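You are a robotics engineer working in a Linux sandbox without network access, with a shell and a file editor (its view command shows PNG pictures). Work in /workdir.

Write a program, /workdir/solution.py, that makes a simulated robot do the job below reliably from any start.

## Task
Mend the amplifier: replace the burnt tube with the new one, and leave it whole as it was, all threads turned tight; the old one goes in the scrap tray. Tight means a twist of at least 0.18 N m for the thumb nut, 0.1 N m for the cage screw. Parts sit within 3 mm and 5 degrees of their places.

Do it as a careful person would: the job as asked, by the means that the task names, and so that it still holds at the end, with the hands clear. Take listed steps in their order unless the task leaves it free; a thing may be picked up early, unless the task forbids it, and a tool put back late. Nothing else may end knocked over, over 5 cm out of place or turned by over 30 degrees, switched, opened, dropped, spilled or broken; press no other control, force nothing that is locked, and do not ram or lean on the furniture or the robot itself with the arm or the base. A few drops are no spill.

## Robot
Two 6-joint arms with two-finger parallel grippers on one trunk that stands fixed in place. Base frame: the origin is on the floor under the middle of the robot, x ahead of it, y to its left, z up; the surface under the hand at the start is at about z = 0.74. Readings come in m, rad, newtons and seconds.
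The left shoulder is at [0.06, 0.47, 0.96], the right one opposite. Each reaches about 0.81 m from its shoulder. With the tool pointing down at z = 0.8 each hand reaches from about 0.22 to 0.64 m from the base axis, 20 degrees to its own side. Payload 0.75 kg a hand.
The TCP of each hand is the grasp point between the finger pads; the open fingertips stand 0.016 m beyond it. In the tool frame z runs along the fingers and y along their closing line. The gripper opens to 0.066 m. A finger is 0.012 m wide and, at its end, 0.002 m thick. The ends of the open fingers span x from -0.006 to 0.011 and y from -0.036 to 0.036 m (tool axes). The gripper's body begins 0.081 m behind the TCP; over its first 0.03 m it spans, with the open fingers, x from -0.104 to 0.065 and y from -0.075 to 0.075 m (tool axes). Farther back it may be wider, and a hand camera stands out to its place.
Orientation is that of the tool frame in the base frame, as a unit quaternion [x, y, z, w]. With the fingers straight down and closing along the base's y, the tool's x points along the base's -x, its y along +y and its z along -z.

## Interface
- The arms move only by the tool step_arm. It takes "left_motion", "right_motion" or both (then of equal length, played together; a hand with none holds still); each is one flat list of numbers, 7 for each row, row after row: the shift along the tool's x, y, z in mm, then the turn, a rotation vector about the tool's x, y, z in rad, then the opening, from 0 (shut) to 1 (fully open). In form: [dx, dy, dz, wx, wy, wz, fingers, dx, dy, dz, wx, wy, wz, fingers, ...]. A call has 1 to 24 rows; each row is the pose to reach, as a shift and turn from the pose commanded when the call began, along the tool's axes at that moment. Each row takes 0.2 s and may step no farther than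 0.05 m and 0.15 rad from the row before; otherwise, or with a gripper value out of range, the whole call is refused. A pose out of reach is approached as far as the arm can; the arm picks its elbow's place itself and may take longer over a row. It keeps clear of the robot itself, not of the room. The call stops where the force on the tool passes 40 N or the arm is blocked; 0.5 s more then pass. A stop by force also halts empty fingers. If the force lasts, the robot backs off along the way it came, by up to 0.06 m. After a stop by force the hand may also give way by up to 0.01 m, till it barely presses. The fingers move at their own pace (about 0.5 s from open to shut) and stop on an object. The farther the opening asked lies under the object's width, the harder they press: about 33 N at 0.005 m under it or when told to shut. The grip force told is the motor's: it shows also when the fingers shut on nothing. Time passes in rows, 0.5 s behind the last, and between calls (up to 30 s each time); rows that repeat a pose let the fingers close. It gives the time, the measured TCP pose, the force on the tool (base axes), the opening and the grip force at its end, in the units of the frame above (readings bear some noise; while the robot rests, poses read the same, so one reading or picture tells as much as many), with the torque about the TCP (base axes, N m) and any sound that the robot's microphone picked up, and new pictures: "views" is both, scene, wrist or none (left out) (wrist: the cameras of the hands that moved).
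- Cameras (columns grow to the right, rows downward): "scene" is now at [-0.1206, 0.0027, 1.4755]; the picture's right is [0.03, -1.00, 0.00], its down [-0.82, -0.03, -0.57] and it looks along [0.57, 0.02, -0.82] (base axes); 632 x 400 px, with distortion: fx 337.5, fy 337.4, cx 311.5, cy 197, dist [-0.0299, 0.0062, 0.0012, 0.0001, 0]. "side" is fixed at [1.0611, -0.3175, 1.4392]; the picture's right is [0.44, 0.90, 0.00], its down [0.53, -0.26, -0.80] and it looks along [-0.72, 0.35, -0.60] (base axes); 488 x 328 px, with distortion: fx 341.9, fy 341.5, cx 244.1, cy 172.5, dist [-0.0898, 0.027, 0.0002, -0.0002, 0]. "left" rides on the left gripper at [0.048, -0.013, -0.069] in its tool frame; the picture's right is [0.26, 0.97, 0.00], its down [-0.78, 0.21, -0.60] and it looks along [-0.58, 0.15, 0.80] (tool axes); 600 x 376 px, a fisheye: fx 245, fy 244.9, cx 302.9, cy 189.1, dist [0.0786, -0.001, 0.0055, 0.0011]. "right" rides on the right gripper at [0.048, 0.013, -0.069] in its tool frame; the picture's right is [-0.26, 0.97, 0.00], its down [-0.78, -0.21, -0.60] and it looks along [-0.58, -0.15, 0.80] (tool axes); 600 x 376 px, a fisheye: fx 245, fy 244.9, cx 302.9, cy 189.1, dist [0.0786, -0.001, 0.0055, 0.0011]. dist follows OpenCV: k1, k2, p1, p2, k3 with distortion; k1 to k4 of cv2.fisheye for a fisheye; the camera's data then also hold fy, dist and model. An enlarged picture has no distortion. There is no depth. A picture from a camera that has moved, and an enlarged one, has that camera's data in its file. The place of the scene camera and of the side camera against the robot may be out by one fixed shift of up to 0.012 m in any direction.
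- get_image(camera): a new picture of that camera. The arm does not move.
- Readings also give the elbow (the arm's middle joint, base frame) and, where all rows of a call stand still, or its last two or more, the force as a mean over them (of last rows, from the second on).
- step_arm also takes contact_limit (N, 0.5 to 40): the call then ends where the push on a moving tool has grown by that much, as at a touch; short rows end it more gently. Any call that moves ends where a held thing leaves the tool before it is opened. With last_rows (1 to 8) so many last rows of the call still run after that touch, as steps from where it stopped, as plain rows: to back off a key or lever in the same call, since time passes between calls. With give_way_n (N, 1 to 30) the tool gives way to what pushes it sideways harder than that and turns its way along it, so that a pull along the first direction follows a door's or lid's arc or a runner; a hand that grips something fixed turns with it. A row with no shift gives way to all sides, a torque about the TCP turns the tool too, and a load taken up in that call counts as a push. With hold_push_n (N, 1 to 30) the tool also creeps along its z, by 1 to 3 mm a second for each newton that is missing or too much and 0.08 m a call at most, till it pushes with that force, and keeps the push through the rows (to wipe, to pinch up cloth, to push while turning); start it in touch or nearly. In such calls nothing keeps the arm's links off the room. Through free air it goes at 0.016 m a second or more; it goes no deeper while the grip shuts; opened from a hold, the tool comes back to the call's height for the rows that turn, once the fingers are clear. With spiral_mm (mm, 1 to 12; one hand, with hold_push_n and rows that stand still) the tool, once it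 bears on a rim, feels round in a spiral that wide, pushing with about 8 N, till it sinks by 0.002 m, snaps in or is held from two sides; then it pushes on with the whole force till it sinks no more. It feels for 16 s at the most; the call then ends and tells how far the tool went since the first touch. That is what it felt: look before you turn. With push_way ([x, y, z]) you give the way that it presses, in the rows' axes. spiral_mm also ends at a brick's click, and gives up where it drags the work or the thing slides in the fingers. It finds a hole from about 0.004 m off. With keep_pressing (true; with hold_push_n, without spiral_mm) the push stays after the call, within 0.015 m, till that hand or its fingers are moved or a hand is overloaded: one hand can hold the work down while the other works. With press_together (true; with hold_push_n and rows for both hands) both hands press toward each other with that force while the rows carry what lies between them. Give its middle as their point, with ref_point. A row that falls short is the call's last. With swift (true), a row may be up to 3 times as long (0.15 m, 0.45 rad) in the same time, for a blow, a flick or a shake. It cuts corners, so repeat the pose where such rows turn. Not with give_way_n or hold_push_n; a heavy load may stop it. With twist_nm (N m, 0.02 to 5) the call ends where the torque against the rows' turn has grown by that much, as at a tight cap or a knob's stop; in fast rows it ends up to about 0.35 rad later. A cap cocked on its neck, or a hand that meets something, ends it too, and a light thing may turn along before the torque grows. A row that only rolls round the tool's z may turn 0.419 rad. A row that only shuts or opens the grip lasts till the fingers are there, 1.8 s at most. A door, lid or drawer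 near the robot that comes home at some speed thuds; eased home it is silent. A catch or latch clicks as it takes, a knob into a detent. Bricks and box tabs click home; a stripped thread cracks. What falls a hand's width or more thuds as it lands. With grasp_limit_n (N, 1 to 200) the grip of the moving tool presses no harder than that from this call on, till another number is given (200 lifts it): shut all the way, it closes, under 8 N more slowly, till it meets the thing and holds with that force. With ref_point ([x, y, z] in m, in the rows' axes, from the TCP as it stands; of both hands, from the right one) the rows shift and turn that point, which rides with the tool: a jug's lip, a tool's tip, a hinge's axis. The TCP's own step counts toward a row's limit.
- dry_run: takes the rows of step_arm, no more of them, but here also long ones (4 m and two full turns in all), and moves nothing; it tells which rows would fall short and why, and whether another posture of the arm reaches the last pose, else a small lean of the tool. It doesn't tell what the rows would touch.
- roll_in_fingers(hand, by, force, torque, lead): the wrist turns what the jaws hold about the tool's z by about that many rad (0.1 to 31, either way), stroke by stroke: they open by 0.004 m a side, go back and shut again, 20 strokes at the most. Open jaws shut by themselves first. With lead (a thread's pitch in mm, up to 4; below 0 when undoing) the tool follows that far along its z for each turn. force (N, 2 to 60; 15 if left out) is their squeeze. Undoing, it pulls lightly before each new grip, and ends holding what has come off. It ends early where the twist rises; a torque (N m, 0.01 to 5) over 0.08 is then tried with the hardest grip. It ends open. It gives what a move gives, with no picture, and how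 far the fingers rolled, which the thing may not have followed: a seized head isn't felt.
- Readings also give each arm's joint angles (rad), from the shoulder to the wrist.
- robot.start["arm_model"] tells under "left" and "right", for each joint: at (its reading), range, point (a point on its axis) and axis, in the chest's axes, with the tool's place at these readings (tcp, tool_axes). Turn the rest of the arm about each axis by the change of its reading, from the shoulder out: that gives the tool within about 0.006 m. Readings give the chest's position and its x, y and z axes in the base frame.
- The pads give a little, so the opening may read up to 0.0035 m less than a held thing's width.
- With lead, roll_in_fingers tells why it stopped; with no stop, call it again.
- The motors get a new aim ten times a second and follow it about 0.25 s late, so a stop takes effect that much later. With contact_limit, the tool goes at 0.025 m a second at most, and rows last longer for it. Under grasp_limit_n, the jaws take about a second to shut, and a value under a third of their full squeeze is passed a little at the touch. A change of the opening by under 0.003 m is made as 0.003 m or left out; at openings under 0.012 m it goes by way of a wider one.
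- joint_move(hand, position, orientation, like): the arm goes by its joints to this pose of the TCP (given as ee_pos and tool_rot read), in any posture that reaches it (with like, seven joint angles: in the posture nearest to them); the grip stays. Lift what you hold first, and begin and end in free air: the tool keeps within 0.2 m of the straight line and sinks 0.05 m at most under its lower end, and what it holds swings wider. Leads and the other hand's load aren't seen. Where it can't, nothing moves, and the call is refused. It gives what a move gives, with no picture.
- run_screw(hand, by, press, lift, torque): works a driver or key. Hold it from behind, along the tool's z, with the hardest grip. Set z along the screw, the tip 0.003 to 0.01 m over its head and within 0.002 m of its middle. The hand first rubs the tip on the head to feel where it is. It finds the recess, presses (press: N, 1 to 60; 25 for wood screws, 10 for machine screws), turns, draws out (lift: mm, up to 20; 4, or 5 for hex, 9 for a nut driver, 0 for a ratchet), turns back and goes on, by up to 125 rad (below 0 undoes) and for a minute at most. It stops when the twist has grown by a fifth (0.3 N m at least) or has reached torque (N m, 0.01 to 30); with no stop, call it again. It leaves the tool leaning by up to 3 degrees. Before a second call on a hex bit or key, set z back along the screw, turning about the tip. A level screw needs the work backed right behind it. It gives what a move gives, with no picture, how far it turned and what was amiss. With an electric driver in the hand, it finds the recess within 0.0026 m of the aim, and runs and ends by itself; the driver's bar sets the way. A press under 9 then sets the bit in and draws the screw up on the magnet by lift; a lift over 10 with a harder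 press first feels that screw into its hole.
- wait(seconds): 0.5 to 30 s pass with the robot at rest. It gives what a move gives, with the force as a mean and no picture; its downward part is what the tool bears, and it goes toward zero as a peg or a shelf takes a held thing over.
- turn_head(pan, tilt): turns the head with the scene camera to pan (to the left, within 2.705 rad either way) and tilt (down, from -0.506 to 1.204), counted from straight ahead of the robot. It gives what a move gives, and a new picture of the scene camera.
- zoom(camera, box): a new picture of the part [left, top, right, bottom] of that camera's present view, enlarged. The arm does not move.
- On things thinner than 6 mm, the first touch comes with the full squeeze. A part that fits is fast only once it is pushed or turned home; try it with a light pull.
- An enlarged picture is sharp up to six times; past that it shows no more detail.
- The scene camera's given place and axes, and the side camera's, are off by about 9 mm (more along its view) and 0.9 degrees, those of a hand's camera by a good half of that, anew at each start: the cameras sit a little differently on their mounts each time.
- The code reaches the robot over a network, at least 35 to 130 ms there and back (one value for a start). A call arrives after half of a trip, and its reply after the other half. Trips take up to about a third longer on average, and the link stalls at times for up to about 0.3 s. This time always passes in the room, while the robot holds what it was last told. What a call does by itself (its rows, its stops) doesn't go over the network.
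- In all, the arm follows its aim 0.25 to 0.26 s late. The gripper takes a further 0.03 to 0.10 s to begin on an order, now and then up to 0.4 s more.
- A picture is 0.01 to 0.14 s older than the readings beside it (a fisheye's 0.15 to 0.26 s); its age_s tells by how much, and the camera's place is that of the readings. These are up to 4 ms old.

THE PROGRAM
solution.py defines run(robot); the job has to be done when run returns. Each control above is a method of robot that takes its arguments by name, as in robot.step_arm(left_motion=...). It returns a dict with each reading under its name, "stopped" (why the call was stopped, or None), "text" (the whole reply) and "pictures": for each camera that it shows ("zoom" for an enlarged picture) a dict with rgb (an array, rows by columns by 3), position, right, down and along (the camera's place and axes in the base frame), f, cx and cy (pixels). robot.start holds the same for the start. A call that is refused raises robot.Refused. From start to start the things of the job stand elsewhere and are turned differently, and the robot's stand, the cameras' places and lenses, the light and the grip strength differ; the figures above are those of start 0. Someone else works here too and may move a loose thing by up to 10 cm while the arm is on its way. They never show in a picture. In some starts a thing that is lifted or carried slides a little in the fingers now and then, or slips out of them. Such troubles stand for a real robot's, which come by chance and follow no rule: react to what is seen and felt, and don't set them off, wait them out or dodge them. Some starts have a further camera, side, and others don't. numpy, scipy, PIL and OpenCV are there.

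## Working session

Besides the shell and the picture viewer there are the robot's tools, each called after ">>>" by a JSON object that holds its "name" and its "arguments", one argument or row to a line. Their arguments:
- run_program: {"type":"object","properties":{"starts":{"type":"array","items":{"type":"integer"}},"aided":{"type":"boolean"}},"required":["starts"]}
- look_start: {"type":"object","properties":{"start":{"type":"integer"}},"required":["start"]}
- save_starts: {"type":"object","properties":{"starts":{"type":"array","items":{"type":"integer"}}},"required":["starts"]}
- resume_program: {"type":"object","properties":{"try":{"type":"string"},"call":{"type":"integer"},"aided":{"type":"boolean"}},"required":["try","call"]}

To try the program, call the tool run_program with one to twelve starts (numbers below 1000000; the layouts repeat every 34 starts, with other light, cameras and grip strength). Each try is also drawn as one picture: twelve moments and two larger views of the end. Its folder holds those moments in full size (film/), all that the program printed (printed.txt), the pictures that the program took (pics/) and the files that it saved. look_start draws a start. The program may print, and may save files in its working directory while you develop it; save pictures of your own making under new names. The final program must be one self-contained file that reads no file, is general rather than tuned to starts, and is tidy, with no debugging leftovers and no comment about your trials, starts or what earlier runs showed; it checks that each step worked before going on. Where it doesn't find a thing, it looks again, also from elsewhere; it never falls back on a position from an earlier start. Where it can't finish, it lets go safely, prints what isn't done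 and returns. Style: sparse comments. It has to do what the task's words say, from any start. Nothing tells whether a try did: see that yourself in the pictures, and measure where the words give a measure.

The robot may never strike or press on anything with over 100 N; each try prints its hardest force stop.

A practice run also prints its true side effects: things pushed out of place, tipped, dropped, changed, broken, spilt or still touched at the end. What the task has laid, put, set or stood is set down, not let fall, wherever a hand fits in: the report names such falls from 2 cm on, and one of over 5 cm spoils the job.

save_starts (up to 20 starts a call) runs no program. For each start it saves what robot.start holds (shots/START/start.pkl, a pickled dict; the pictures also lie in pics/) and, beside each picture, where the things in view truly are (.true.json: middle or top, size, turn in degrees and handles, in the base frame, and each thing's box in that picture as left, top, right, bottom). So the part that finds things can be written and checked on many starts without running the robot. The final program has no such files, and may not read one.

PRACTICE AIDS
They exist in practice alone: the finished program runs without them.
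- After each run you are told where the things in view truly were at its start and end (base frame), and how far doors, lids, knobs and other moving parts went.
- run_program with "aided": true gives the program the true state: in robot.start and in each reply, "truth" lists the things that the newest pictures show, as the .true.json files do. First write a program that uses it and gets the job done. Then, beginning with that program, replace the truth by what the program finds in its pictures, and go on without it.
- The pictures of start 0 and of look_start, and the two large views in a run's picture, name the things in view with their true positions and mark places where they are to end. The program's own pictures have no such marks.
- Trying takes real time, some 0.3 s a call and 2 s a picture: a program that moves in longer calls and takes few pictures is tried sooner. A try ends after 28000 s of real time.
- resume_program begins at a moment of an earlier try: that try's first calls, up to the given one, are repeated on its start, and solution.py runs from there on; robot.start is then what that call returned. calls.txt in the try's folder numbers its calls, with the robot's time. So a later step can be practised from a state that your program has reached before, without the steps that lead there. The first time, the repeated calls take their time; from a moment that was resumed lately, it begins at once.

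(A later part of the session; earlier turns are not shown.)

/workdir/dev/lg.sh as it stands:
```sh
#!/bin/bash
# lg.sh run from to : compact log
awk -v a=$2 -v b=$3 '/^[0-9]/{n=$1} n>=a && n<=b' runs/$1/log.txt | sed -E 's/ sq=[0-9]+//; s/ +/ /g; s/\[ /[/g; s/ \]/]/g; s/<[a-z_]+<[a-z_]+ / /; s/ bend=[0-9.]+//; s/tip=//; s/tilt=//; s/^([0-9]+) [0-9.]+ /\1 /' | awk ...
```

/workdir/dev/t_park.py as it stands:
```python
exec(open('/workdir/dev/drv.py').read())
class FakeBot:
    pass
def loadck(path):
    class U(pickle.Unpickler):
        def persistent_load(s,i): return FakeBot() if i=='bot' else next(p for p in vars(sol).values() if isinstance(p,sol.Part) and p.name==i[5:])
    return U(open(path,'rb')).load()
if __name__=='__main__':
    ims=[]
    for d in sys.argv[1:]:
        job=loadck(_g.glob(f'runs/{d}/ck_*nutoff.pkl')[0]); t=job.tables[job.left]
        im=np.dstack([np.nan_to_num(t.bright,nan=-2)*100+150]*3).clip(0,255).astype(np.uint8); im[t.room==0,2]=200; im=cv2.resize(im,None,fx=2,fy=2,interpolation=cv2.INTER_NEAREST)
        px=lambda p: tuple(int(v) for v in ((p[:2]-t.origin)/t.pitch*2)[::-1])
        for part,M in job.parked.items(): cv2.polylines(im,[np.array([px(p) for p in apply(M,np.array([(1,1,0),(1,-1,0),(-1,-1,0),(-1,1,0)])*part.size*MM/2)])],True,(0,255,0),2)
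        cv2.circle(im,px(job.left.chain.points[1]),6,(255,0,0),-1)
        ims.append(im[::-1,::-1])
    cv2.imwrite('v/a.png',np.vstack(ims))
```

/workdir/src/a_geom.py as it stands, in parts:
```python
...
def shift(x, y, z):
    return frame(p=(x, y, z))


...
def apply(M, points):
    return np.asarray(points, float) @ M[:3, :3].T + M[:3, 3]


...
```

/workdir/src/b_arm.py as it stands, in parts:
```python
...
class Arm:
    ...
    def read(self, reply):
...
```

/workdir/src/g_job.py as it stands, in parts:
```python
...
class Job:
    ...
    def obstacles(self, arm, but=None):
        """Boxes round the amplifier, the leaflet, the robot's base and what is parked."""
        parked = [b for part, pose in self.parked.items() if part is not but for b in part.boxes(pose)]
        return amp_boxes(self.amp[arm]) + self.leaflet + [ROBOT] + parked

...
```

>>> {"name": "run_program", "arguments": {
  "starts": [367,405,358,351,373,414,416,418,421,424,425,427]
}}

```text
start 367: the program ran to its end; ended at 1339 s after 773 calls; force stops 0; side effects: none; picture: runs/081_start367/film.png
truly, at the start (base frame, m): tube retainer bar middle [0.359, 0.084, 0.879], turned -90.0 degrees; tube cage middle [0.359, 0.06, 0.873], turned -90.0 degrees; rectifier tube middle [0.359, -0.006, 0.838], turned -90.0 degrees; tube middle [0.359, 0.048, 0.842], turned -90.0 degrees; tube middle [0.226, -0.018, 0.755], turned 40.0 degrees; thumb nut middle [0.359, 0.084, 0.893], turned -90.0 degrees; cage screw middle [0.359, 0.168, 0.916], turned -90.0 degrees; cage screw middle [0.359, -0.048, 0.916], turned -90.0 degrees; burnt tube middle [0.359, 0.12, 0.842], turned -90.0 degrees; scrap top [0.405, -0.283, 0.744], turned 161.0 degrees; tube power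 amplifier middle [0.395, 0.06, 0.829], turned -90.0 degrees; cross screwdriver middle [0.419, -0.137, 0.755], turned 8.0 degrees; scrap tray middle [0.405, -0.283, 0.756], turned 161.0 degrees
truly, at the end (base frame, m): tube retainer bar middle [0.359, 0.084, 0.879], turned -90.0 degrees; tube cage middle [0.359, 0.06, 0.873], turned -90.0 degrees; rectifier tube middle [0.359, -0.006, 0.838], turned -90.0 degrees; tube middle [0.359, 0.048, 0.842], turned -90.0 degrees; tube middle [0.359, 0.12, 0.842], turned -91.0 degrees; thumb nut middle [0.359, 0.084, 0.893], turned -35.0 degrees; cage screw middle [0.359, 0.168, 0.916], turned 33.0 degrees; cage screw middle [0.359, -0.048, 0.916], turned 25.0 degrees; burnt tube middle [0.402, -0.286, 0.759], turned -41.0 degrees; scrap top [0.405, -0.283, 0.744], turned 161.0 degrees; scrap tray middle [0.405, -0.283, 0.756], turned 161.0 degrees; cross screwdriver middle [0.419, -0.137, 0.755], turned 8.0 degrees; medium diffuser block middle [0.53, -0.585, 0.778], turned 95.0 degrees; tube power amplifier middle [0.395, 0.06, 0.829], turned -90.0 degrees
find the amplifier: the head camera does not make out the cage
   at call 55 ('Trouble', ['find_amp:78', 'note_seat:420'])
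find the amplifier: the head camera does not make out the cage
   at call 63 ('Trouble', ['find_amp:78', 'note_seat:420'])
find the amplifier: the head camera does not make out the cage
   at call 70 ('Trouble', ['find_amp:78', 'note_seat:420'])
['d1@771'] t=1338 n=773 real=1561 cpu=61

start 405: the program ran to its end; ended at 1212 s after 709 calls; force stops 0; side effects: none; picture: runs/081_start405/film.png
truly, at the start (base frame, m): tube retainer bar middle [0.336, 0.172, 0.879], turned -45.0 degrees; tube cage middle [0.353, 0.155, 0.873], turned -45.0 degrees; rectifier tube middle [0.4, 0.108, 0.838], turned -45.0 degrees; tube middle [0.361, 0.146, 0.842], turned -45.0 degrees; tube middle [0.385, -0.03, 0.755], turned -86.0 degrees; thumb nut middle [0.336, 0.172, 0.893], turned -45.0 degrees; cage screw middle [0.276, 0.231, 0.916], turned -45.0 degrees; burnt tube middle [0.31, 0.197, 0.842], turned -45.0 degrees; scrap top [0.613, -0.096, 0.744], turned 130.0 degrees; tube power amplifier middle [0.378, 0.18, 0.829], turned -45.0 degrees; leaflet middle [0.588, 0.344, 0.873], turned -41.0 degrees; cross screwdriver middle [0.562, 0.045, 0.755], turned 43.0 degrees
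truly, at the end (base frame, m): tube retainer bar middle [0.228, 0.078, 0.746], turned -22.0 degrees; tube cage middle [0.353, 0.594, 0.817], turned 45.0 degrees; rectifier tube middle [0.4, 0.108, 0.838], turned -45.0 degrees; tube middle [0.361, 0.146, 0.842], turned -45.0 degrees; tube middle [0.307, 0.09, 0.755], turned 44.0 degrees; thumb nut middle [0.285, -0.061, 0.748], turned 158.0 degrees; cage screw middle [0.271, 0.523, 0.899], turned -179.0 degrees; cage screw middle [0.43, 0.671, 0.86], turned 177.0 degrees; burnt tube middle [0.599, -0.106, 0.76], turned 58.0 degrees; scrap top [0.613, -0.096, 0.744], turned 130.0 degrees; tube power amplifier middle [0.378, 0.18, 0.829], turned -45.0 degrees; leaflet middle [0.607, 0.378, 0.873], turned -50.0 degrees
plug the new tube in: something has slipped out of the right hand
   at call 311 ('Lost', ['fit_new:917', 'pick_tube:792', 'take_up:780', 'go:293', 'drive:282', 'play:367'])
plug the new tube in: something is in the way of the fingers
   at call 476 ('Trouble', ['fit_new:917', 'pick_tube:792', 'take_up:779', 'grasp:178', 'come_down:174'])
plug the new tube in: something is in the way of the fingers
   at call 614 ('Trouble', ['fit_new:917', 'pick_tube:792', 'take_up:779', 'grasp:178', 'come_down:174'])
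plug the new tube in: something is in the way of the fingers
   at call 640 ('Trouble', ['fit_new:917', 'pick_tube:792', 'take_up:779', 'grasp:178', 'come_down:174'])
plug the new tube in: the fingers did not get hold
   at call 707 ('Trouble', ['fit_new:917', 'pick_tube:792', 'take_up:779', 'grasp:184'])
GAVE UP at new
['scrap@292'] t=1212 n=709 real=1325 cpu=102

start 358: the program ran to its end; ended at 2792 s after 1442 calls; force stops 0; side effects: pa nut is still touched; picture: runs/081_start358/film.png
truly, at the start (base frame, m): tube retainer bar middle [0.359, -0.016, 0.879], turned -90.0 degrees; tube cage middle [0.359, -0.04, 0.873], turned -90.0 degrees; rectifier tube middle [0.359, -0.106, 0.838], turned -90.0 degrees; tube middle [0.359, -0.052, 0.842], turned -90.0 degrees; tube middle [0.336, -0.348, 0.755], turned 165.0 degrees; thumb nut middle [0.359, -0.016, 0.893], turned -90.0 degrees; cage screw middle [0.359, 0.068, 0.916], turned -90.0 degrees; cage screw middle [0.359, -0.148, 0.916], turned -90.0 degrees; burnt tube middle [0.359, 0.02, 0.842], turned -90.0 degrees; scrap top [0.47, -0.396, 0.744], turned -77.0 degrees; tube power amplifier middle [0.395, -0.04, 0.829], turned -90.0 degrees; cross screwdriver middle [0.418, -0.268, 0.755], turned -4.0 degrees; scrap tray middle [0.47, -0.396, 0.756], turned -77.0 degrees
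truly, at the end (base frame, m): tube retainer bar middle [0.359, -0.015, 0.879], turned -93.0 degrees; tube cage middle [0.464, 0.331, 0.817], turned 0.0 degrees; rectifier tube middle [0.359, -0.106, 0.838], turned -90.0 degrees; tube middle [0.359, -0.052, 0.843], turned -87.0 degrees; tube middle [0.359, 0.02, 0.843], turned -87.0 degrees; thumb nut middle [0.3, 0.382, 1.046], turned -175.0 degrees; cage screw middle [0.356, 0.331, 0.86], turned 138.0 degrees; burnt tube middle [0.466, -0.4, 0.759], turned -99.0 degrees; scrap top [0.47, -0.396, 0.744], turned -77.0 degrees; cross screwdriver middle [0.418, -0.268, 0.755], turned -4.0 degrees; scrap tray middle [0.47, -0.396, 0.756], turned -77.0 degrees
plug the new tube in: the new tube does not go into its socket the right way
   at call 385 ('Trouble', ['fit_new:927'])
plug the new tube in: the left hand did not get hold
   at call 416 ('Trouble', ['fit_new:918', 'hand_to_left:853', 'take_by_top:820'])
plug the new tube in: the key line of the tube is not in sight
   at call 445 ('Trouble', ['fit_new:918', 'hand_to_left:855', 'inspect_tube:842'])
put the retainer bar back: the fingers did not get hold
   at call 639 ('Trouble', ['bar_on:565', 'put_over_stud:370', 'obtain:233', 'fetch:337', 'grasp:184'])
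put the retainer bar back: something is in the way of the fingers
   at call 661 ('Trouble', ['bar_on:565', 'put_over_stud:370', 'obtain:233', 'fetch:343', 'rake:326', 'come_down:174'])
put the retainer bar back: something is in the way of the fingers
   at call 677 ('Trouble', ['bar_on:565', 'put_over_stud:370', 'obtain:233', 'fetch:343', 'rake:326', 'come_down:174'])
put the thumb nut back: something has slipped out of the left hand
   at call 745 ('Lost', ['nut_on:542', 'put_over_stud:372', 'travel:304', 'go:293', 'drive:282', 'play:367'])
tighten the thumb nut: a thread does not come tight
   at call 926 ('Trouble', ['do_nut:550', 'do_up:109'])
tighten the thumb nut: a thread has not gone all the way
   at call 1060 ('Trouble', ['do_nut:551', 'check_rise:135'])
tighten the thumb nut: a thread does not come tight
   at call 1168 ('Trouble', ['do_nut:550', 'do_up:109'])
tighten the thumb nut: a thread has not gone all the way
   at call 1315 ('Trouble', ['do_nut:551', 'check_rise:135'])
tighten the thumb nut: a thread does not come tight
   at call 1439 ('Trouble', ['do_nut:550', 'do_up:109'])
GAVE UP at nuttight
['nuton@818'] t=2792 n=1442 real=3243 cpu=77

start 351: the program ran to its end; ended at 1594 s after 878 calls; force stops 0; side effects: none; picture: runs/081_start351/film.png
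truly, at the start (base frame, m): tube retainer bar middle [0.409, -0.016, 0.879], turned -90.0 degrees; tube cage middle [0.409, -0.04, 0.873], turned -90.0 degrees; rectifier tube middle [0.409, -0.106, 0.838], turned -90.0 degrees; tube middle [0.409, -0.052, 0.842], turned -90.0 degrees; tube middle [0.284, -0.078, 0.755], turned 104.0 degrees; thumb nut middle [0.409, -0.016, 0.893], turned -90.0 degrees; cage screw middle [0.409, 0.068, 0.916], turned -90.0 degrees; cage screw middle [0.409, -0.148, 0.916], turned -90.0 degrees; burnt tube middle [0.409, 0.02, 0.842], turned -90.0 degrees; scrap top [0.414, -0.411, 0.744], turned -58.0 degrees; cross screwdriver middle [0.46, -0.255, 0.755], turned 0.0 degrees; scrap tray middle [0.414, -0.411, 0.756], turned -58.0 degrees; tube power amplifier middle [0.445, -0.04, 0.829], turned -90.0 degrees; leaflet middle [0.704, -0.029, 0.873], turned -82.0 degrees
truly, at the end (base frame, m): tube retainer bar middle [0.409, -0.016, 0.879], turned -91.0 degrees; tube cage middle [0.409, -0.04, 0.873], turned -90.0 degrees; rectifier tube middle [0.409, -0.106, 0.838], turned -90.0 degrees; tube middle [0.409, -0.052, 0.842], turned -90.0 degrees; tube middle [0.409, 0.02, 0.842], turned -89.0 degrees; thumb nut middle [0.409, -0.016, 0.893], turned -11.0 degrees; cage screw middle [0.409, 0.068, 0.916], turned 38.0 degrees; cage screw middle [0.409, -0.148, 0.916], turned 39.0 degrees; burnt tube middle [0.409, -0.412, 0.76], turned -138.0 degrees; scrap top [0.414, -0.411, 0.744], turned -58.0 degrees; scrap tray middle [0.414, -0.411, 0.756], turned -58.0 degrees; cross screwdriver middle [0.46, -0.255, 0.755], turned 0.0 degrees
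plug the new tube in: something has slipped out of the right hand
   at call 337 ('Lost', ['fit_new:918', 'hand_to_left:850', 'present:610', 'travel:304', 'go:293', 'drive:282', 'play:367'])
put the cage back: something has slipped out of the left hand
   at call 641 ('Lost', ['cage_on:501', 'go:293', 'drive:282', 'play:367'])
['d1@875'] t=1594 n=878 real=1763 cpu=62

start 373: the program ran to its end; ended at 2824 s after 1687 calls; force stops 0; side effects: none; picture: runs/081_start373/film.png
truly, at the start (base frame, m): tube retainer bar middle [0.409, 0.134, 0.879], turned -90.0 degrees; tube cage middle [0.409, 0.11, 0.873], turned -90.0 degrees; rectifier tube middle [0.409, 0.044, 0.838], turned -90.0 degrees; tube middle [0.409, 0.098, 0.842], turned -90.0 degrees; tube middle [0.348, -0.182, 0.755], turned 125.0 degrees; thumb nut middle [0.409, 0.134, 0.893], turned -90.0 degrees; cage screw middle [0.409, 0.218, 0.916], turned -90.0 degrees; cage screw middle [0.409, 0.002, 0.916], turned -90.0 degrees; burnt tube middle [0.409, 0.17, 0.842], turned -90.0 degrees; scrap top [0.534, -0.267, 0.744], turned -105.0 degrees; tube power amplifier middle [0.445, 0.11, 0.829], turned -90.0 degrees; cross screwdriver middle [0.443, -0.083, 0.755], turned 6.0 degrees; scrap tray middle [0.534, -0.267, 0.756], turned -105.0 degrees
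truly, at the end (base frame, m): tube retainer bar middle [0.409, 0.133, 0.879], turned -90.0 degrees; tube cage middle [0.408, 0.11, 0.873], turned -90.0 degrees; rectifier tube middle [0.408, 0.044, 0.838], turned -90.0 degrees; tube middle [0.408, 0.098, 0.842], turned -90.0 degrees; tube middle [0.408, 0.17, 0.842], turned -91.0 degrees; thumb nut middle [0.408, 0.134, 0.893], turned -3.0 degrees; cage screw middle [0.408, 0.002, 0.916], turned 22.0 degrees; burnt tube middle [0.531, -0.269, 0.76], turned 179.0 degrees; scrap top [0.534, -0.267, 0.744], turned -105.0 degrees; scrap tray middle [0.534, -0.267, 0.756], turned -105.0 degrees; tube power amplifier middle [0.444, 0.11, 0.829], turned -90.0 degrees; medium diffuser block middle [0.58, -0.535, 0.778], turned 95.0 degrees
put the retainer bar back: the fingers did not get hold
   at call 440 ('Trouble', ['bar_on:565', 'put_over_stud:370', 'obtain:233', 'fetch:337', 'grasp:184'])
tighten the right cage screw: a thread does not come tight
   at call 1468 ('Trouble', ['do_screw:125', 'do_up:109'])
['d1@1685'] t=2824 n=1687 real=3421 cpu=83

start 414: the program ran to its end; ended at 1800 s after 1035 calls; force stops 0; side effects: none; picture: runs/081_start414/film.png
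truly, at the start (base frame, m): tube retainer bar middle [0.359, 0.084, 0.879], turned -90.0 degrees; tube cage middle [0.359, 0.06, 0.873], turned -90.0 degrees; rectifier tube middle [0.359, -0.006, 0.838], turned -90.0 degrees; tube middle [0.359, 0.048, 0.842], turned -90.0 degrees; tube middle [0.251, -0.329, 0.755], turned -104.0 degrees; thumb nut middle [0.359, 0.084, 0.893], turned -90.0 degrees; cage screw middle [0.359, 0.168, 0.916], turned -90.0 degrees; cage screw middle [0.359, -0.048, 0.916], turned -90.0 degrees; burnt tube middle [0.359, 0.12, 0.842], turned -90.0 degrees; scrap top [0.5, -0.272, 0.744], turned -104.0 degrees; cross screwdriver middle [0.405, -0.142, 0.755], turned -4.0 degrees; tube power amplifier middle [0.395, 0.06, 0.829], turned -90.0 degrees; scrap tray middle [0.5, -0.272, 0.756], turned -104.0 degrees
truly, at the end (base frame, m): tube retainer bar middle [0.36, 0.084, 0.879], turned -90.0 degrees; tube cage middle [0.359, 0.06, 0.873], turned -90.0 degrees; rectifier tube middle [0.359, -0.006, 0.838], turned -90.0 degrees; tube middle [0.359, 0.048, 0.842], turned -90.0 degrees; tube middle [0.359, 0.12, 0.842], turned -89.0 degrees; thumb nut middle [0.359, 0.084, 0.893], turned -9.0 degrees; cage screw middle [0.359, 0.168, 0.916], turned 33.0 degrees; cage screw middle [0.359, -0.048, 0.916], turned 26.0 degrees; burnt tube middle [0.493, -0.274, 0.76], turned -152.0 degrees; scrap top [0.5, -0.272, 0.744], turned -104.0 degrees; scrap tray middle [0.5, -0.272, 0.756], turned -104.0 degrees; cross screwdriver middle [0.405, -0.142, 0.755], turned -4.0 degrees; medium diffuser block middle [0.53, -0.585, 0.778], turned 95.0 degrees; tube power amplifier middle [0.395, 0.06, 0.829], turned -90.0 degrees
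plug the new tube in: the tube is not in sight
   at call 457 ('Trouble', ['fit_new:917', 'pick_tube:792', 'locate_tube:745'])
['d1@1033'] t=1800 n=1035 real=1947 cpu=104

start 416: the program ran to its end; ended at 752 s after 449 calls; force stops 0; side effects: none; picture: runs/081_start416/film.png
truly, at the start (base frame, m): tube retainer bar middle [0.409, 0.134, 0.879], turned -90.0 degrees; tube cage middle [0.409, 0.11, 0.873], turned -90.0 degrees; rectifier tube middle [0.409, 0.044, 0.838], turned -90.0 degrees; tube middle [0.409, 0.098, 0.842], turned -90.0 degrees; tube middle [0.345, -0.164, 0.755], turned -1.0 degrees; thumb nut middle [0.409, 0.134, 0.893], turned -90.0 degrees; cage screw middle [0.409, 0.218, 0.916], turned -90.0 degrees; cage screw middle [0.409, 0.002, 0.916], turned -90.0 degrees; burnt tube middle [0.409, 0.17, 0.842], turned -90.0 degrees; scrap top [0.488, -0.255, 0.744], turned -84.0 degrees; tube power amplifier middle [0.445, 0.11, 0.829], turned -90.0 degrees; cross screwdriver middle [0.44, -0.093, 0.755], turned 3.0 degrees; scrap tray middle [0.488, -0.255, 0.756], turned -84.0 degrees
truly, at the end (base frame, m): tube retainer bar middle [0.514, 0.358, 0.746], turned 0.0 degrees; tube cage middle [0.444, 0.479, 0.817], turned 0.0 degrees; rectifier tube middle [0.409, 0.044, 0.838], turned -90.0 degrees; tube middle [0.409, 0.098, 0.842], turned -90.0 degrees; tube middle [0.409, 0.17, 0.842], turned -91.0 degrees; thumb nut middle [0.277, 0.329, 0.748], turned -36.0 degrees; cage screw middle [0.336, 0.479, 0.86], turned 134.0 degrees; cage screw middle [0.552, 0.479, 0.86], turned 110.0 degrees; burnt tube middle [0.482, -0.255, 0.76], turned -177.0 degrees; scrap top [0.488, -0.255, 0.744], turned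 -84.0 degrees; scrap tray middle [0.488, -0.255, 0.756], turned -84.0 degrees; tube power amplifier middle [0.445, 0.11, 0.829], turned -90.0 degrees; medium diffuser block middle [0.58, -0.535, 0.778], turned 95.0 degrees; cross screwdriver middle [0.44, -0.093, 0.755], turned 3.0 degrees
put the retainer bar back: the fingers did not get hold
   at call 403 ('Trouble', ['bar_on:565', 'put_over_stud:370', 'obtain:233', 'fetch:337', 'grasp:184'])
put the retainer bar back: the left hand cannot get at the retainer bar
   at call 420 ('Trouble', ['bar_on:565', 'put_over_stud:370', 'obtain:233', 'fetch:343', 'rake:324'])
put the retainer bar back: the left hand cannot get at the retainer bar
   at call 429 ('Trouble', ['bar_on:565', 'put_over_stud:370', 'obtain:233', 'fetch:343', 'rake:324'])
put the retainer bar back: the left hand cannot get at the retainer bar
   at call 438 ('Trouble', ['bar_on:565', 'put_over_stud:370', 'obtain:233', 'fetch:343', 'rake:324'])
put the retainer bar back: the left hand cannot get at the retainer bar
   at call 447 ('Trouble', ['bar_on:565', 'put_over_stud:370', 'obtain:233', 'fetch:343', 'rake:324'])
GAVE UP at baron
['new@386'] t=752 n=449 real=905 cpu=48

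start 418: the program ran to its end; ended at 1230 s after 709 calls; force stops 0; side effects: pa nut on the floor; picture: runs/081_start418/film.png
truly, at the start (base frame, m): tube retainer bar middle [0.359, -0.016, 0.879], turned -90.0 degrees; tube cage middle [0.359, -0.04, 0.873], turned -90.0 degrees; rectifier tube middle [0.359, -0.106, 0.838], turned -90.0 degrees; tube middle [0.359, -0.052, 0.842], turned -90.0 degrees; tube middle [0.292, -0.389, 0.755], turned -19.0 degrees; thumb nut middle [0.359, -0.016, 0.893], turned -90.0 degrees; cage screw middle [0.359, 0.068, 0.916], turned -90.0 degrees; cage screw middle [0.359, -0.148, 0.916], turned -90.0 degrees; burnt tube middle [0.359, 0.02, 0.842], turned -90.0 degrees; scrap top [0.521, -0.415, 0.744], turned -70.0 degrees; tube power amplifier middle [0.395, -0.04, 0.829], turned -90.0 degrees; cross screwdriver middle [0.396, -0.254, 0.755], turned -9.0 degrees
truly, at the end (base frame, m): tube retainer bar middle [0.359, -0.016, 0.879], turned -89.0 degrees; tube cage middle [0.405, 0.313, 0.817], turned 0.0 degrees; rectifier tube middle [0.359, -0.106, 0.838], turned -90.0 degrees; tube middle [0.359, -0.052, 0.842], turned -90.0 degrees; tube middle [0.359, 0.02, 0.842], turned -90.0 degrees; thumb nut middle [0.406, 0.676, 0.008], turned -7.0 degrees; cage screw middle [0.296, 0.31, 0.86], turned 142.0 degrees; burnt tube middle [0.515, -0.413, 0.76], turned -179.0 degrees; scrap top [0.521, -0.415, 0.744], turned -70.0 degrees; cross screwdriver middle [0.396, -0.254, 0.755], turned -9.0 degrees; scrap tray middle [0.521, -0.415, 0.756], turned -70.0 degrees
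put the thumb nut back: the thumb nut is not in sight
   at call 445 ('Trouble', ['nut_on:542', 'put_over_stud:370', 'obtain:233', 'fetch:334', 'find_part:279'])
put the thumb nut back: the thumb nut is not in sight
   at call 510 ('Trouble', ['nut_on:542', 'put_over_stud:370', 'obtain:233', 'fetch:334', 'find_part:279'])
put the thumb nut back: the thumb nut is not in sight
   at call 575 ('Trouble', ['nut_on:542', 'put_over_stud:370', 'obtain:233', 'fetch:334', 'find_part:279'])
put the thumb nut back: the thumb nut is not in sight
   at call 640 ('Trouble', ['nut_on:542', 'put_over_stud:370', 'obtain:233', 'fetch:334', 'find_part:279'])
put the thumb nut back: the thumb nut is not in sight
   at call 707 ('Trouble', ['nut_on:542', 'put_over_stud:370', 'obtain:233', 'fetch:334', 'find_part:279'])
GAVE UP at nuton
['baron@393'] t=1230 n=709 real=1262 cpu=63

start 421: the program ran to its end; ended at 1313 s after 719 calls; force stops 0; side effects: none; picture: runs/081_start421/film.png
truly, at the start (base frame, m): tube retainer bar middle [0.359, 0.084, 0.879], turned -90.0 degrees; tube cage middle [0.359, 0.06, 0.873], turned -90.0 degrees; rectifier tube middle [0.359, -0.006, 0.838], turned -90.0 degrees; tube middle [0.359, 0.048, 0.842], turned -90.0 degrees; tube middle [0.294, -0.343, 0.755], turned 71.0 degrees; thumb nut middle [0.359, 0.084, 0.893], turned -90.0 degrees; cage screw middle [0.359, 0.168, 0.916], turned -90.0 degrees; cage screw middle [0.359, -0.048, 0.916], turned -90.0 degrees; burnt tube middle [0.359, 0.12, 0.842], turned -90.0 degrees; scrap top [0.478, -0.328, 0.744], turned -68.0 degrees; tube power amplifier middle [0.395, 0.06, 0.829], turned -90.0 degrees; cross screwdriver middle [0.472, -0.178, 0.755], turned -21.0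 degrees; scrap tray middle [0.478, -0.328, 0.756], turned -68.0 degrees; leaflet middle [0.642, 0.117, 0.873], turned -101.0 degrees
truly, at the end (base frame, m): tube retainer bar middle [0.36, 0.083, 0.879], turned -90.0 degrees; tube cage middle [0.359, 0.06, 0.873], turned -90.0 degrees; rectifier tube middle [0.359, -0.006, 0.838], turned -90.0 degrees; tube middle [0.359, 0.048, 0.842], turned -90.0 degrees; tube middle [0.359, 0.12, 0.842], turned -90.0 degrees; thumb nut middle [0.359, 0.084, 0.893], turned -11.0 degrees; cage screw middle [0.359, -0.048, 0.916], turned 19.0 degrees; burnt tube middle [0.474, -0.328, 0.76], turned 148.0 degrees; scrap top [0.478, -0.328, 0.744], turned -68.0 degrees; scrap tray middle [0.478, -0.328, 0.756], turned -68.0 degrees; cross screwdriver middle [0.472, -0.178, 0.755], turned -21.0 degrees; medium diffuser block middle [0.53, -0.585, 0.778], turned 95.0 degrees; tube power amplifier middle [0.395, 0.06, 0.829], turned -90.0 degrees
['d1@717'] t=1313 n=719 real=1524 cpu=47

start 424: the program ran to its end; ended at 1488 s after 836 calls; force stops 0; side effects: none; picture: runs/081_start424/film.png
truly, at the start (base frame, m): tube retainer bar middle [0.359, 0.084, 0.879], turned -90.0 degrees; tube cage middle [0.359, 0.06, 0.873], turned -90.0 degrees; rectifier tube middle [0.359, -0.006, 0.838], turned -90.0 degrees; tube middle [0.359, 0.048, 0.842], turned -90.0 degrees; tube middle [0.358, -0.355, 0.755], turned -57.0 degrees; thumb nut middle [0.359, 0.084, 0.893], turned -90.0 degrees; cage screw middle [0.359, 0.168, 0.916], turned -90.0 degrees; cage screw middle [0.359, -0.048, 0.916], turned -90.0 degrees; burnt tube middle [0.359, 0.12, 0.842], turned -90.0 degrees; scrap top [0.498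, -0.292, 0.744], turned -91.0 degrees; tube power amplifier middle [0.395, 0.06, 0.829], turned -90.0 degrees; cross screwdriver middle [0.523, -0.145, 0.755], turned -8.0 degrees; scrap tray middle [0.498, -0.292, 0.756], turned -91.0 degrees
truly, at the end (base frame, m): tube retainer bar middle [0.359, 0.084, 0.879], turned -89.0 degrees; tube cage middle [0.359, 0.061, 0.873], turned -90.0 degrees; rectifier tube middle [0.359, -0.006, 0.838], turned -90.0 degrees; tube middle [0.359, 0.048, 0.842], turned -90.0 degrees; tube middle [0.359, 0.12, 0.842], turned -90.0 degrees; thumb nut middle [0.359, 0.084, 0.893], turned -7.0 degrees; cage screw middle [0.359, 0.168, 0.916], turned 31.0 degrees; cage screw middle [0.359, -0.048, 0.916], turned 26.0 degrees; burnt tube middle [0.49, -0.29, 0.759], turned 110.0 degrees; scrap top [0.498, -0.292, 0.744], turned -91.0 degrees; scrap tray middle [0.498, -0.292, 0.756], turned -91.0 degrees; medium diffuser block middle [0.53, -0.585, 0.778], turned 95.0 degrees; cross screwdriver middle [0.523, -0.145, 0.755], turned -8.0 degrees; tube power amplifier middle [0.395, 0.06, 0.829], turned -90.0 degrees
['d1@834'] t=1488 n=836 real=1649 cpu=51

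start 425: the program ran to its end; ended at 1820 s after 1012 calls; force stops 0; side effects: none; picture: runs/081_start425/film.png
truly, at the start (base frame, m): tube retainer bar middle [0.409, 0.034, 0.879], turned -90.0 degrees; tube cage middle [0.409, 0.01, 0.873], turned -90.0 degrees; rectifier tube middle [0.409, -0.056, 0.838], turned -90.0 degrees; tube middle [0.409, -0.002, 0.842], turned -90.0 degrees; tube middle [0.379, -0.359, 0.755], turned -6.0 degrees; thumb nut middle [0.409, 0.034, 0.893], turned -90.0 degrees; cage screw middle [0.409, 0.118, 0.916], turned -90.0 degrees; cage screw middle [0.409, -0.098, 0.916], turned -90.0 degrees; burnt tube middle [0.409, 0.07, 0.842], turned -90.0 degrees; scrap top [0.507, -0.367, 0.744], turned -100.0 degrees; cross screwdriver middle [0.438, -0.215, 0.755], turned -15.0 degrees; tube power amplifier middle [0.445, 0.01, 0.829], turned -90.0 degrees; scrap tray middle [0.507, -0.367, 0.756], turned -100.0 degrees
truly, at the end (base frame, m): tube retainer bar middle [0.409, 0.034, 0.879], turned -92.0 degrees; tube cage middle [0.409, 0.01, 0.873], turned -90.0 degrees; rectifier tube middle [0.409, -0.056, 0.838], turned -90.0 degrees; tube middle [0.409, -0.002, 0.842], turned -90.0 degrees; tube middle [0.409, 0.07, 0.842], turned -91.0 degrees; thumb nut middle [0.409, 0.034, 0.893], turned -9.0 degrees; cage screw middle [0.409, 0.118, 0.916], turned 21.0 degrees; cage screw middle [0.409, -0.098, 0.916], turned -4.0 degrees; burnt tube middle [0.502, -0.368, 0.76], turned 156.0 degrees; scrap top [0.507, -0.367, 0.744], turned -100.0 degrees; cross screwdriver middle [0.438, -0.215, 0.755], turned -15.0 degrees; scrap tray middle [0.507, -0.367, 0.756], turned -100.0 degrees
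['d1@1010'] t=1820 n=1012 real=2040 cpu=55

start 427: the program ran to its end; ended at 1367 s after 730 calls; force stops 0; side effects: none; picture: runs/081_start427/film.png
truly, at the start (base frame, m): tube retainer bar middle [0.409, 0.034, 0.879], turned -90.0 degrees; tube cage middle [0.409, 0.01, 0.873], turned -90.0 degrees; rectifier tube middle [0.409, -0.056, 0.838], turned -90.0 degrees; tube middle [0.409, -0.002, 0.842], turned -90.0 degrees; tube middle [0.358, -0.361, 0.755], turned 5.0 degrees; thumb nut middle [0.409, 0.034, 0.893], turned -90.0 degrees; cage screw middle [0.409, 0.118, 0.916], turned -90.0 degrees; cage screw middle [0.409, -0.098, 0.916], turned -90.0 degrees; burnt tube middle [0.409, 0.07, 0.842], turned -90.0 degrees; scrap top [0.469, -0.36, 0.744], turned -92.0 degrees; cross screwdriver middle [0.445, -0.214, 0.755], turned 4.0 degrees; tube power amplifier middle [0.445, 0.01, 0.829], turned -90.0 degrees; scrap tray middle [0.469, -0.36, 0.756], turned -92.0 degrees
truly, at the end (base frame, m): tube retainer bar middle [0.409, 0.034, 0.879], turned -90.0 degrees; tube cage middle [0.409, 0.01, 0.873], turned -90.0 degrees; rectifier tube middle [0.409, -0.056, 0.838], turned -90.0 degrees; tube middle [0.409, -0.002, 0.842], turned -90.0 degrees; tube middle [0.409, 0.07, 0.842], turned -90.0 degrees; thumb nut middle [0.409, 0.034, 0.893], turned 3.0 degrees; cage screw middle [0.409, -0.098, 0.916], turned 37.0 degrees; burnt tube middle [0.466, -0.364, 0.76], turned -129.0 degrees; scrap top [0.469, -0.36, 0.744], turned -92.0 degrees; scrap tray middle [0.469, -0.36, 0.756], turned -92.0 degrees; cross screwdriver middle [0.445, -0.214, 0.755], turned 4.0 degrees
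['d1@728'] t=1367 n=730 real=1561 cpu=50
```

```bash
cd /workdir; grep -n "=====" runs/081_start418/log.txt | tr '\n' ' '; echo; grep -n "heard\|park" runs/081_start418/log.txt | sed -E 's/ sq=[0-9]+//; s/ +/ /g' | cut -c1-190 | head -40
```

```text
1:# ===== cal 63:# ===== amp 83:# ===== u0 163:# ===== u1 247:# ===== cageoff 271:# ===== nutoff 353:# ===== baroff 394:# ===== which 405:# ===== scrap 457:# ===== new 605:# ===== baron 645:# ===== nuton 
261:173 345.9 l go<park<take_off n=12 tip=[ 380.6 160.4 1073.5] tilt=[ 0. -36.3] q6=-1.212 bend=1.41 w=13.7 F=[ 16.4 -10.5 -1.4] 
262:174 351.4 l go<travel<park n=24 tip=[410.8 315.9 964.7] tilt=[38. 2.9] q6=1.230 bend=2.05 w=13.7 F=[-0.5 -0.5 3.4] 
263:175 352.6 l go<travel<park n=3 tip=[411. 315.8 911.9] tilt=[36.5 0.7] q6=1.367 bend=2.14 w=13.7 F=[-0.7 -1.6 1. ] 
264:176 354.4 l place<hover<park n=6 tip=[409.2 315.6 894. ] tilt=[36.5 0.6] q6=1.491 bend=2.16 w=13.7 F=[-0.7 -1.1 3.2] 
266:177 356.9 l lower<park<take_off n=9 tip=[410.1 315.5 874.4] tilt=[36.8 0.7] q6=1.681 bend=2.19 w=13.7 F=[-0.7 -0.8 5.8] 
267:178 357.9 l push<park<take_off n=2 tip=[410.1 315.5 874.6] tilt=[36.7 0.7] q6=1.670 bend=2.19 w=13.7 F=[ 1.2 0.4 -7. ] 
268:179 358.9 l set_grip<let_go<park n=1 tip=[410.8 314.9 875.7] tilt=[37. 0.7] q6=1.682 bend=2.19 w=29.6 F=[ 3.9 0.4 -4.6] 
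269:180 360.3 l go<let_go<park n=4 tip=[411.1 314.9 914.1] tilt=[36.7 1.1] q6=1.361 bend=2.13 w=29.6 F=[ 3. -0.5 -9.4] 
344:232 477.2 l go<travel<park n=24 tip=[382.6 438.5 947.3] tilt=[-0.3 -0.9] q6=-1.307 bend=1.76 w=25.7 F=[15.2 -1.8 0. ] 
345:233 482.0 l go<travel<park n=21 tip=[399.3 671.4 780.7] tilt=[-0.3 -2.2] q6=-2.162 bend=1.68 w=25.7 F=[0.9 0.7 5.7] 
346:234 483.9 l place<hover<park n=6 tip=[399.4 674.1 763. ] tilt=[-0.4 -2. ] q6=-2.159 bend=1.68 w=25.7 F=[2.9 0.4 5.7] 
348:235 486.3 l lower<park<take_off n=9 tip=[399.1 673.6 739.5] tilt=[ 0. -1.9] q6=-2.167 bend=1.69 w=25.7 F=[2.7 0. 6.2] 
349:236 487.4 l push<park<take_off n=2 tip=[398.4 673.6 739.4] tilt=[-0.1 -1.9] q6=-2.168 bend=1.70 w=25.7 F=[ 1.6 -0.3 -2.7] 
350:237 488.4 l set_grip<let_go<park n=1 tip=[398.6 673.4 739.5] tilt=[ 0.1 -2.1] q6=-2.178 bend=1.70 w=42.5 F=[ 2.1 2.1 -2.2] heard: thud
351:238 489.9 l go<let_go<park n=4 tip=[397.3 672.4 776.7] tilt=[-2.8 -3.8] q6=-2.166 bend=1.64 w=42.5 F=[ -0.5 0.1 -10.6] heard: thud
379:258 526.5 l go<travel<park n=24 tip=[611.9 312.5 953.8] tilt=[ 3.2 -4.6] q6=-1.318 bend=0.36 w=36.7 F=[-28.7 6.3 -7.3] 
380:259 529.1 l go<travel<park n=10 tip=[627.3 327.4 780.2] tilt=[ 0.7 -4. ] q6=-1.374 bend=0.58 w=36.7 F=[ 2. -0.5 4.3] 
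381:260 530.9 l place<hover<park n=6 tip=[625.6 328.2 761.5] tilt=[ 0.4 -3.7] q6=-1.377 bend=0.59 w=36.7 F=[ 4. -1.3 4.6] 
383:261 532.9 l place<hover<park n=7 tip=[623.2 328. 755. ] tilt=[ 0.3 -3.6] q6=-1.375 bend=0.61 w=36.7 F=[ 8.5 -2. 2.9] 
385:262 535.0 l place<hover<park n=7 tip=[625.4 325.5 759.9] tilt=[ 0.2 -3.6] q6=-1.373 bend=0.58 w=36.7 F=[ 6. -2.2 3. ] 
387:263 537.0 l place<hover<park n=7 tip=[626.3 327. 760.2] tilt=[ 0.3 -3.7] q6=-1.374 bend=0.58 w=36.7 F=[ 5.5 -1.9 4.2] 
389:264 539.4 l lower<park<take_off n=9 tip=[625.2 327.2 740.3] tilt=[ 0.6 -3.9] q6=-1.382 bend=0.60 w=36.7 F=[ 5.9 -1. 9.1] 
390:265 540.6 l push<park<take_off n=3 tip=[624.2 328. 740.8] tilt=[ 0.5 -3.6] q6=-1.382 bend=0.61 w=36.7 F=[-5.4 1. 0.3] 
391:266 541.7 l set_grip<let_go<park n=1 tip=[624.2 327.2 740.9] tilt=[ 0.4 -3.9] q6=-1.382 bend=0.61 w=52.6 F=[-8.5 1.2 -0.1] 
392:267 543.1 l go<let_go<park n=4 tip=[620.6 327.9 774.4] tilt=[-1.3 -3.5] q6=-1.377 bend=0.57 w=52.6 F=[ 0.6 -0.1 -8.3] 
414:284 570.0 l push<pull_tube<scrap_burnt n=7 tip=[356.6 20.4 871.1] tilt=[ 0.9 -1.7] q6=2.550 bend=0.89 w=24.6 F=[ 4. -7.2 -5.7] heard: pop
597:362 713.5 l lower<insert<plug_tube n=4 tip=[355.1 22.9 857.6] tilt=[ 0.3 -1.1] q6=2.584 bend=0.91 w=24.6 F=[ 3.6 -5.7 18.1] heard: snap
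```

```bash
cd /workdir; dev/lg.sh 081_start418 393 412 | cut -c1-150; ls runs/081_start418/film
```

```text
393 wait 
# ===== nuton
394 l set_grip n=1 [356.1 -16.8 926.9] [2.3 -6.7] q6=-0.572 w=65.9 F=[7.9 -11.2 -1.9] 
395 l go n=2 [356.8 -17.5 996.8] [3.5 -8.4] q6=-0.564 w=65.9 F=[-15.1 23.2 -8.2] 
396 joint_move anchor 
397 l go n=24 [396.8 645.7 979.5] [0.3 0.1] q6=-2.043 w=65.9 F=[-12.3 -6.1 -3.8] 
398 l go n=5 [398.2 676.5 930.4] [0. -0.1] q6=-2.108 w=65.9 F=[1.2 -0.1 5.9] 
399 get_image look 
400 l roll n=7 [398.1 676. 928.7] [-0.2 0.] q6=-0.008 w=65.9 F=[1.6 2.5 5.5] 
401 get_image look 
402 l roll n=7 [397.9 675.4 927.8] [-0.3 -0.] q6=2.091 w=65.9 F=[2.2 0.6 5.9] 
403 get_image look 
# fit147 nut_shape v=3 at [402.8 676.2 740.] moved [3.8 1.2 0.] [0. 0. 0.] merit 0.08
# fit148 nut_shape v=3 at [356.5 278.7 740.] moved [-1.5 -0.3 0.] [0. 0. 0.] merit 0.54
# fit149 nut_shape v=3 at [465.8 279.3 740.] moved [5.8 0.3 0.] [0. 0. 0.] merit 0.58
# fit150 nut_shape v=3 at [513.4 285.6 740.] moved [-3.6 3.6 0.] [0. 0. 0.] merit 0.50
# fit151 nut_shape v=3 at [421.4 278.5 740.] moved [-2.6 -0.5 0.] [0. 0. 0.] merit 0.52
404 l set_grip n=1 [397.7 675.3 927.4] [-0.4 -0.1] q6=2.091 w=65.9 F=[0.7 -0.4 4.1] 
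405 l go n=21 [465.3 277.6 931.] [0.2 -0.] q6=2.104 w=65.9 F=[0.9 -0.8 6.4] 
406 get_image look 
407 l roll n=7 [464.4 277.7 928.1] [-0.2 -0.] q6=0.005 w=65.9 F=[-5.5 3. 1.6] 
408 get_image look 
409 l roll n=7 [464.4 277.9 927.8] [-0.3 -0.1] q6=-2.101 w=65.9 F=[3.3 -1.3 3.8] 
410 get_image look 
# fit152 nut_shape v=3 at [465.3 273.6 740.] moved [-0.5 -5.7 0.] [0. 0. 0.] merit 0.18
# fit153 nut_shape v=3 at [238.2 280.7 740.] moved [3.2 1.7 0.] [0. 0. 0.] merit 0.26
# fit154 nut_shape v=3 at [358.7 280.6 740.] moved [3.7 4.6 0.] [0. 0. 0.] merit 0.28
# fit155 nut_shape v=3 at [320.8 272. 740.] moved [4.8 -1. 0.] [0. 0. 0.] merit 0.26
# fit156 nut_shape v=3 at [677.8 57.7 740.] moved [4.8 3.7 0.] [0. 0. 0.] merit 0.27
411 r go n=1 [300.1 -378.7 1042.8] [-0.2 -0.1] q6=-0.119 w=65.5 F=[1.1 1.5 7.1] 
412 l set_grip n=1 [464.3 278. 927.3] [-0.4 -0.] q6=-2.101 w=65.9 F=[-3.3 0.2 1.7] 
00_0s.png
01_43s.png
02_101s.png
03_150s.png
04_216s.png
05_307s.png
06_387s.png
07_537s.png
08_741s.png
09_917s.png
10_1074s.png
11_1230s.png
```

```bash
cd /workdir; cat > /tmp/t.py <<'E'
__name__='x'
exec(open('/workdir/dev/t_park.py').read())
ims=[]
for d in sys.argv[1:]:
    job=loadck(_g.glob(f'runs/{d}/ck_*baroff.pkl')[0]); arm=job.left; t=job.tables[arm]
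    im=np.dstack([np.nan_to_num(t.bright,nan=-2)*150+150]*3).clip(0,255).astype(np.uint8); im[t.room==0,2]=200; im=cv2.resize(im,None,fx=2,fy=2,interpolation=cv2.INTER_NEAREST)
    px=lambda p: tuple(int(v) for v in ((p[:2]-t.origin)/t.pitch*2)[::-1])
    rect=lambda M,h,c: cv2.polylines(im,[np.array([px(p) for p in apply(M,np.array([(1,1,0),(1,-1,0),(-1,-1,0),(-1,1,0)])*h)])],True,c,1)
    for M,h in job.obstacles(arm): rect(M,h,(0,160,0))
    rect(job.amp[arm]@shift(0,0.15,0),np.array([0.455,0.35,0]),(255,0,0))
    print(d,{p.name:(M[:2,3]*1000).round().tolist() for p,M in job.parked.items()})
    ims.append(im[::-1,::-1][:,:620])
while len(ims)%2: ims.append(ims[0]*0)
cv2.imwrite('v/a.png',np.vstack([np.hstack(ims[i:i+2]) for i in range(0,len(ims),2)]))
E
rm -f v/a.png; python /tmp/t.py 081_start418 081_start358 081_start416 081_start405
```

```text
081_start418 {'cage': [401.0, 316.0], 'thumb nut': [399.0, 675.0], 'retainer bar': [625.0, 330.0]}
081_start358 {'cage': [464.0, 330.0], 'thumb nut': [475.0, 180.0], 'retainer bar': [341.0, 180.0]}
081_start416 {'cage': [447.0, 480.0], 'thumb nut': [281.0, 330.0], 'retainer bar': [430.0, 330.0]}
081_start405 {'cage': [344.0, 599.0], 'thumb nut': [281.0, -60.0], 'retainer bar': [265.0, 15.0]}
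```

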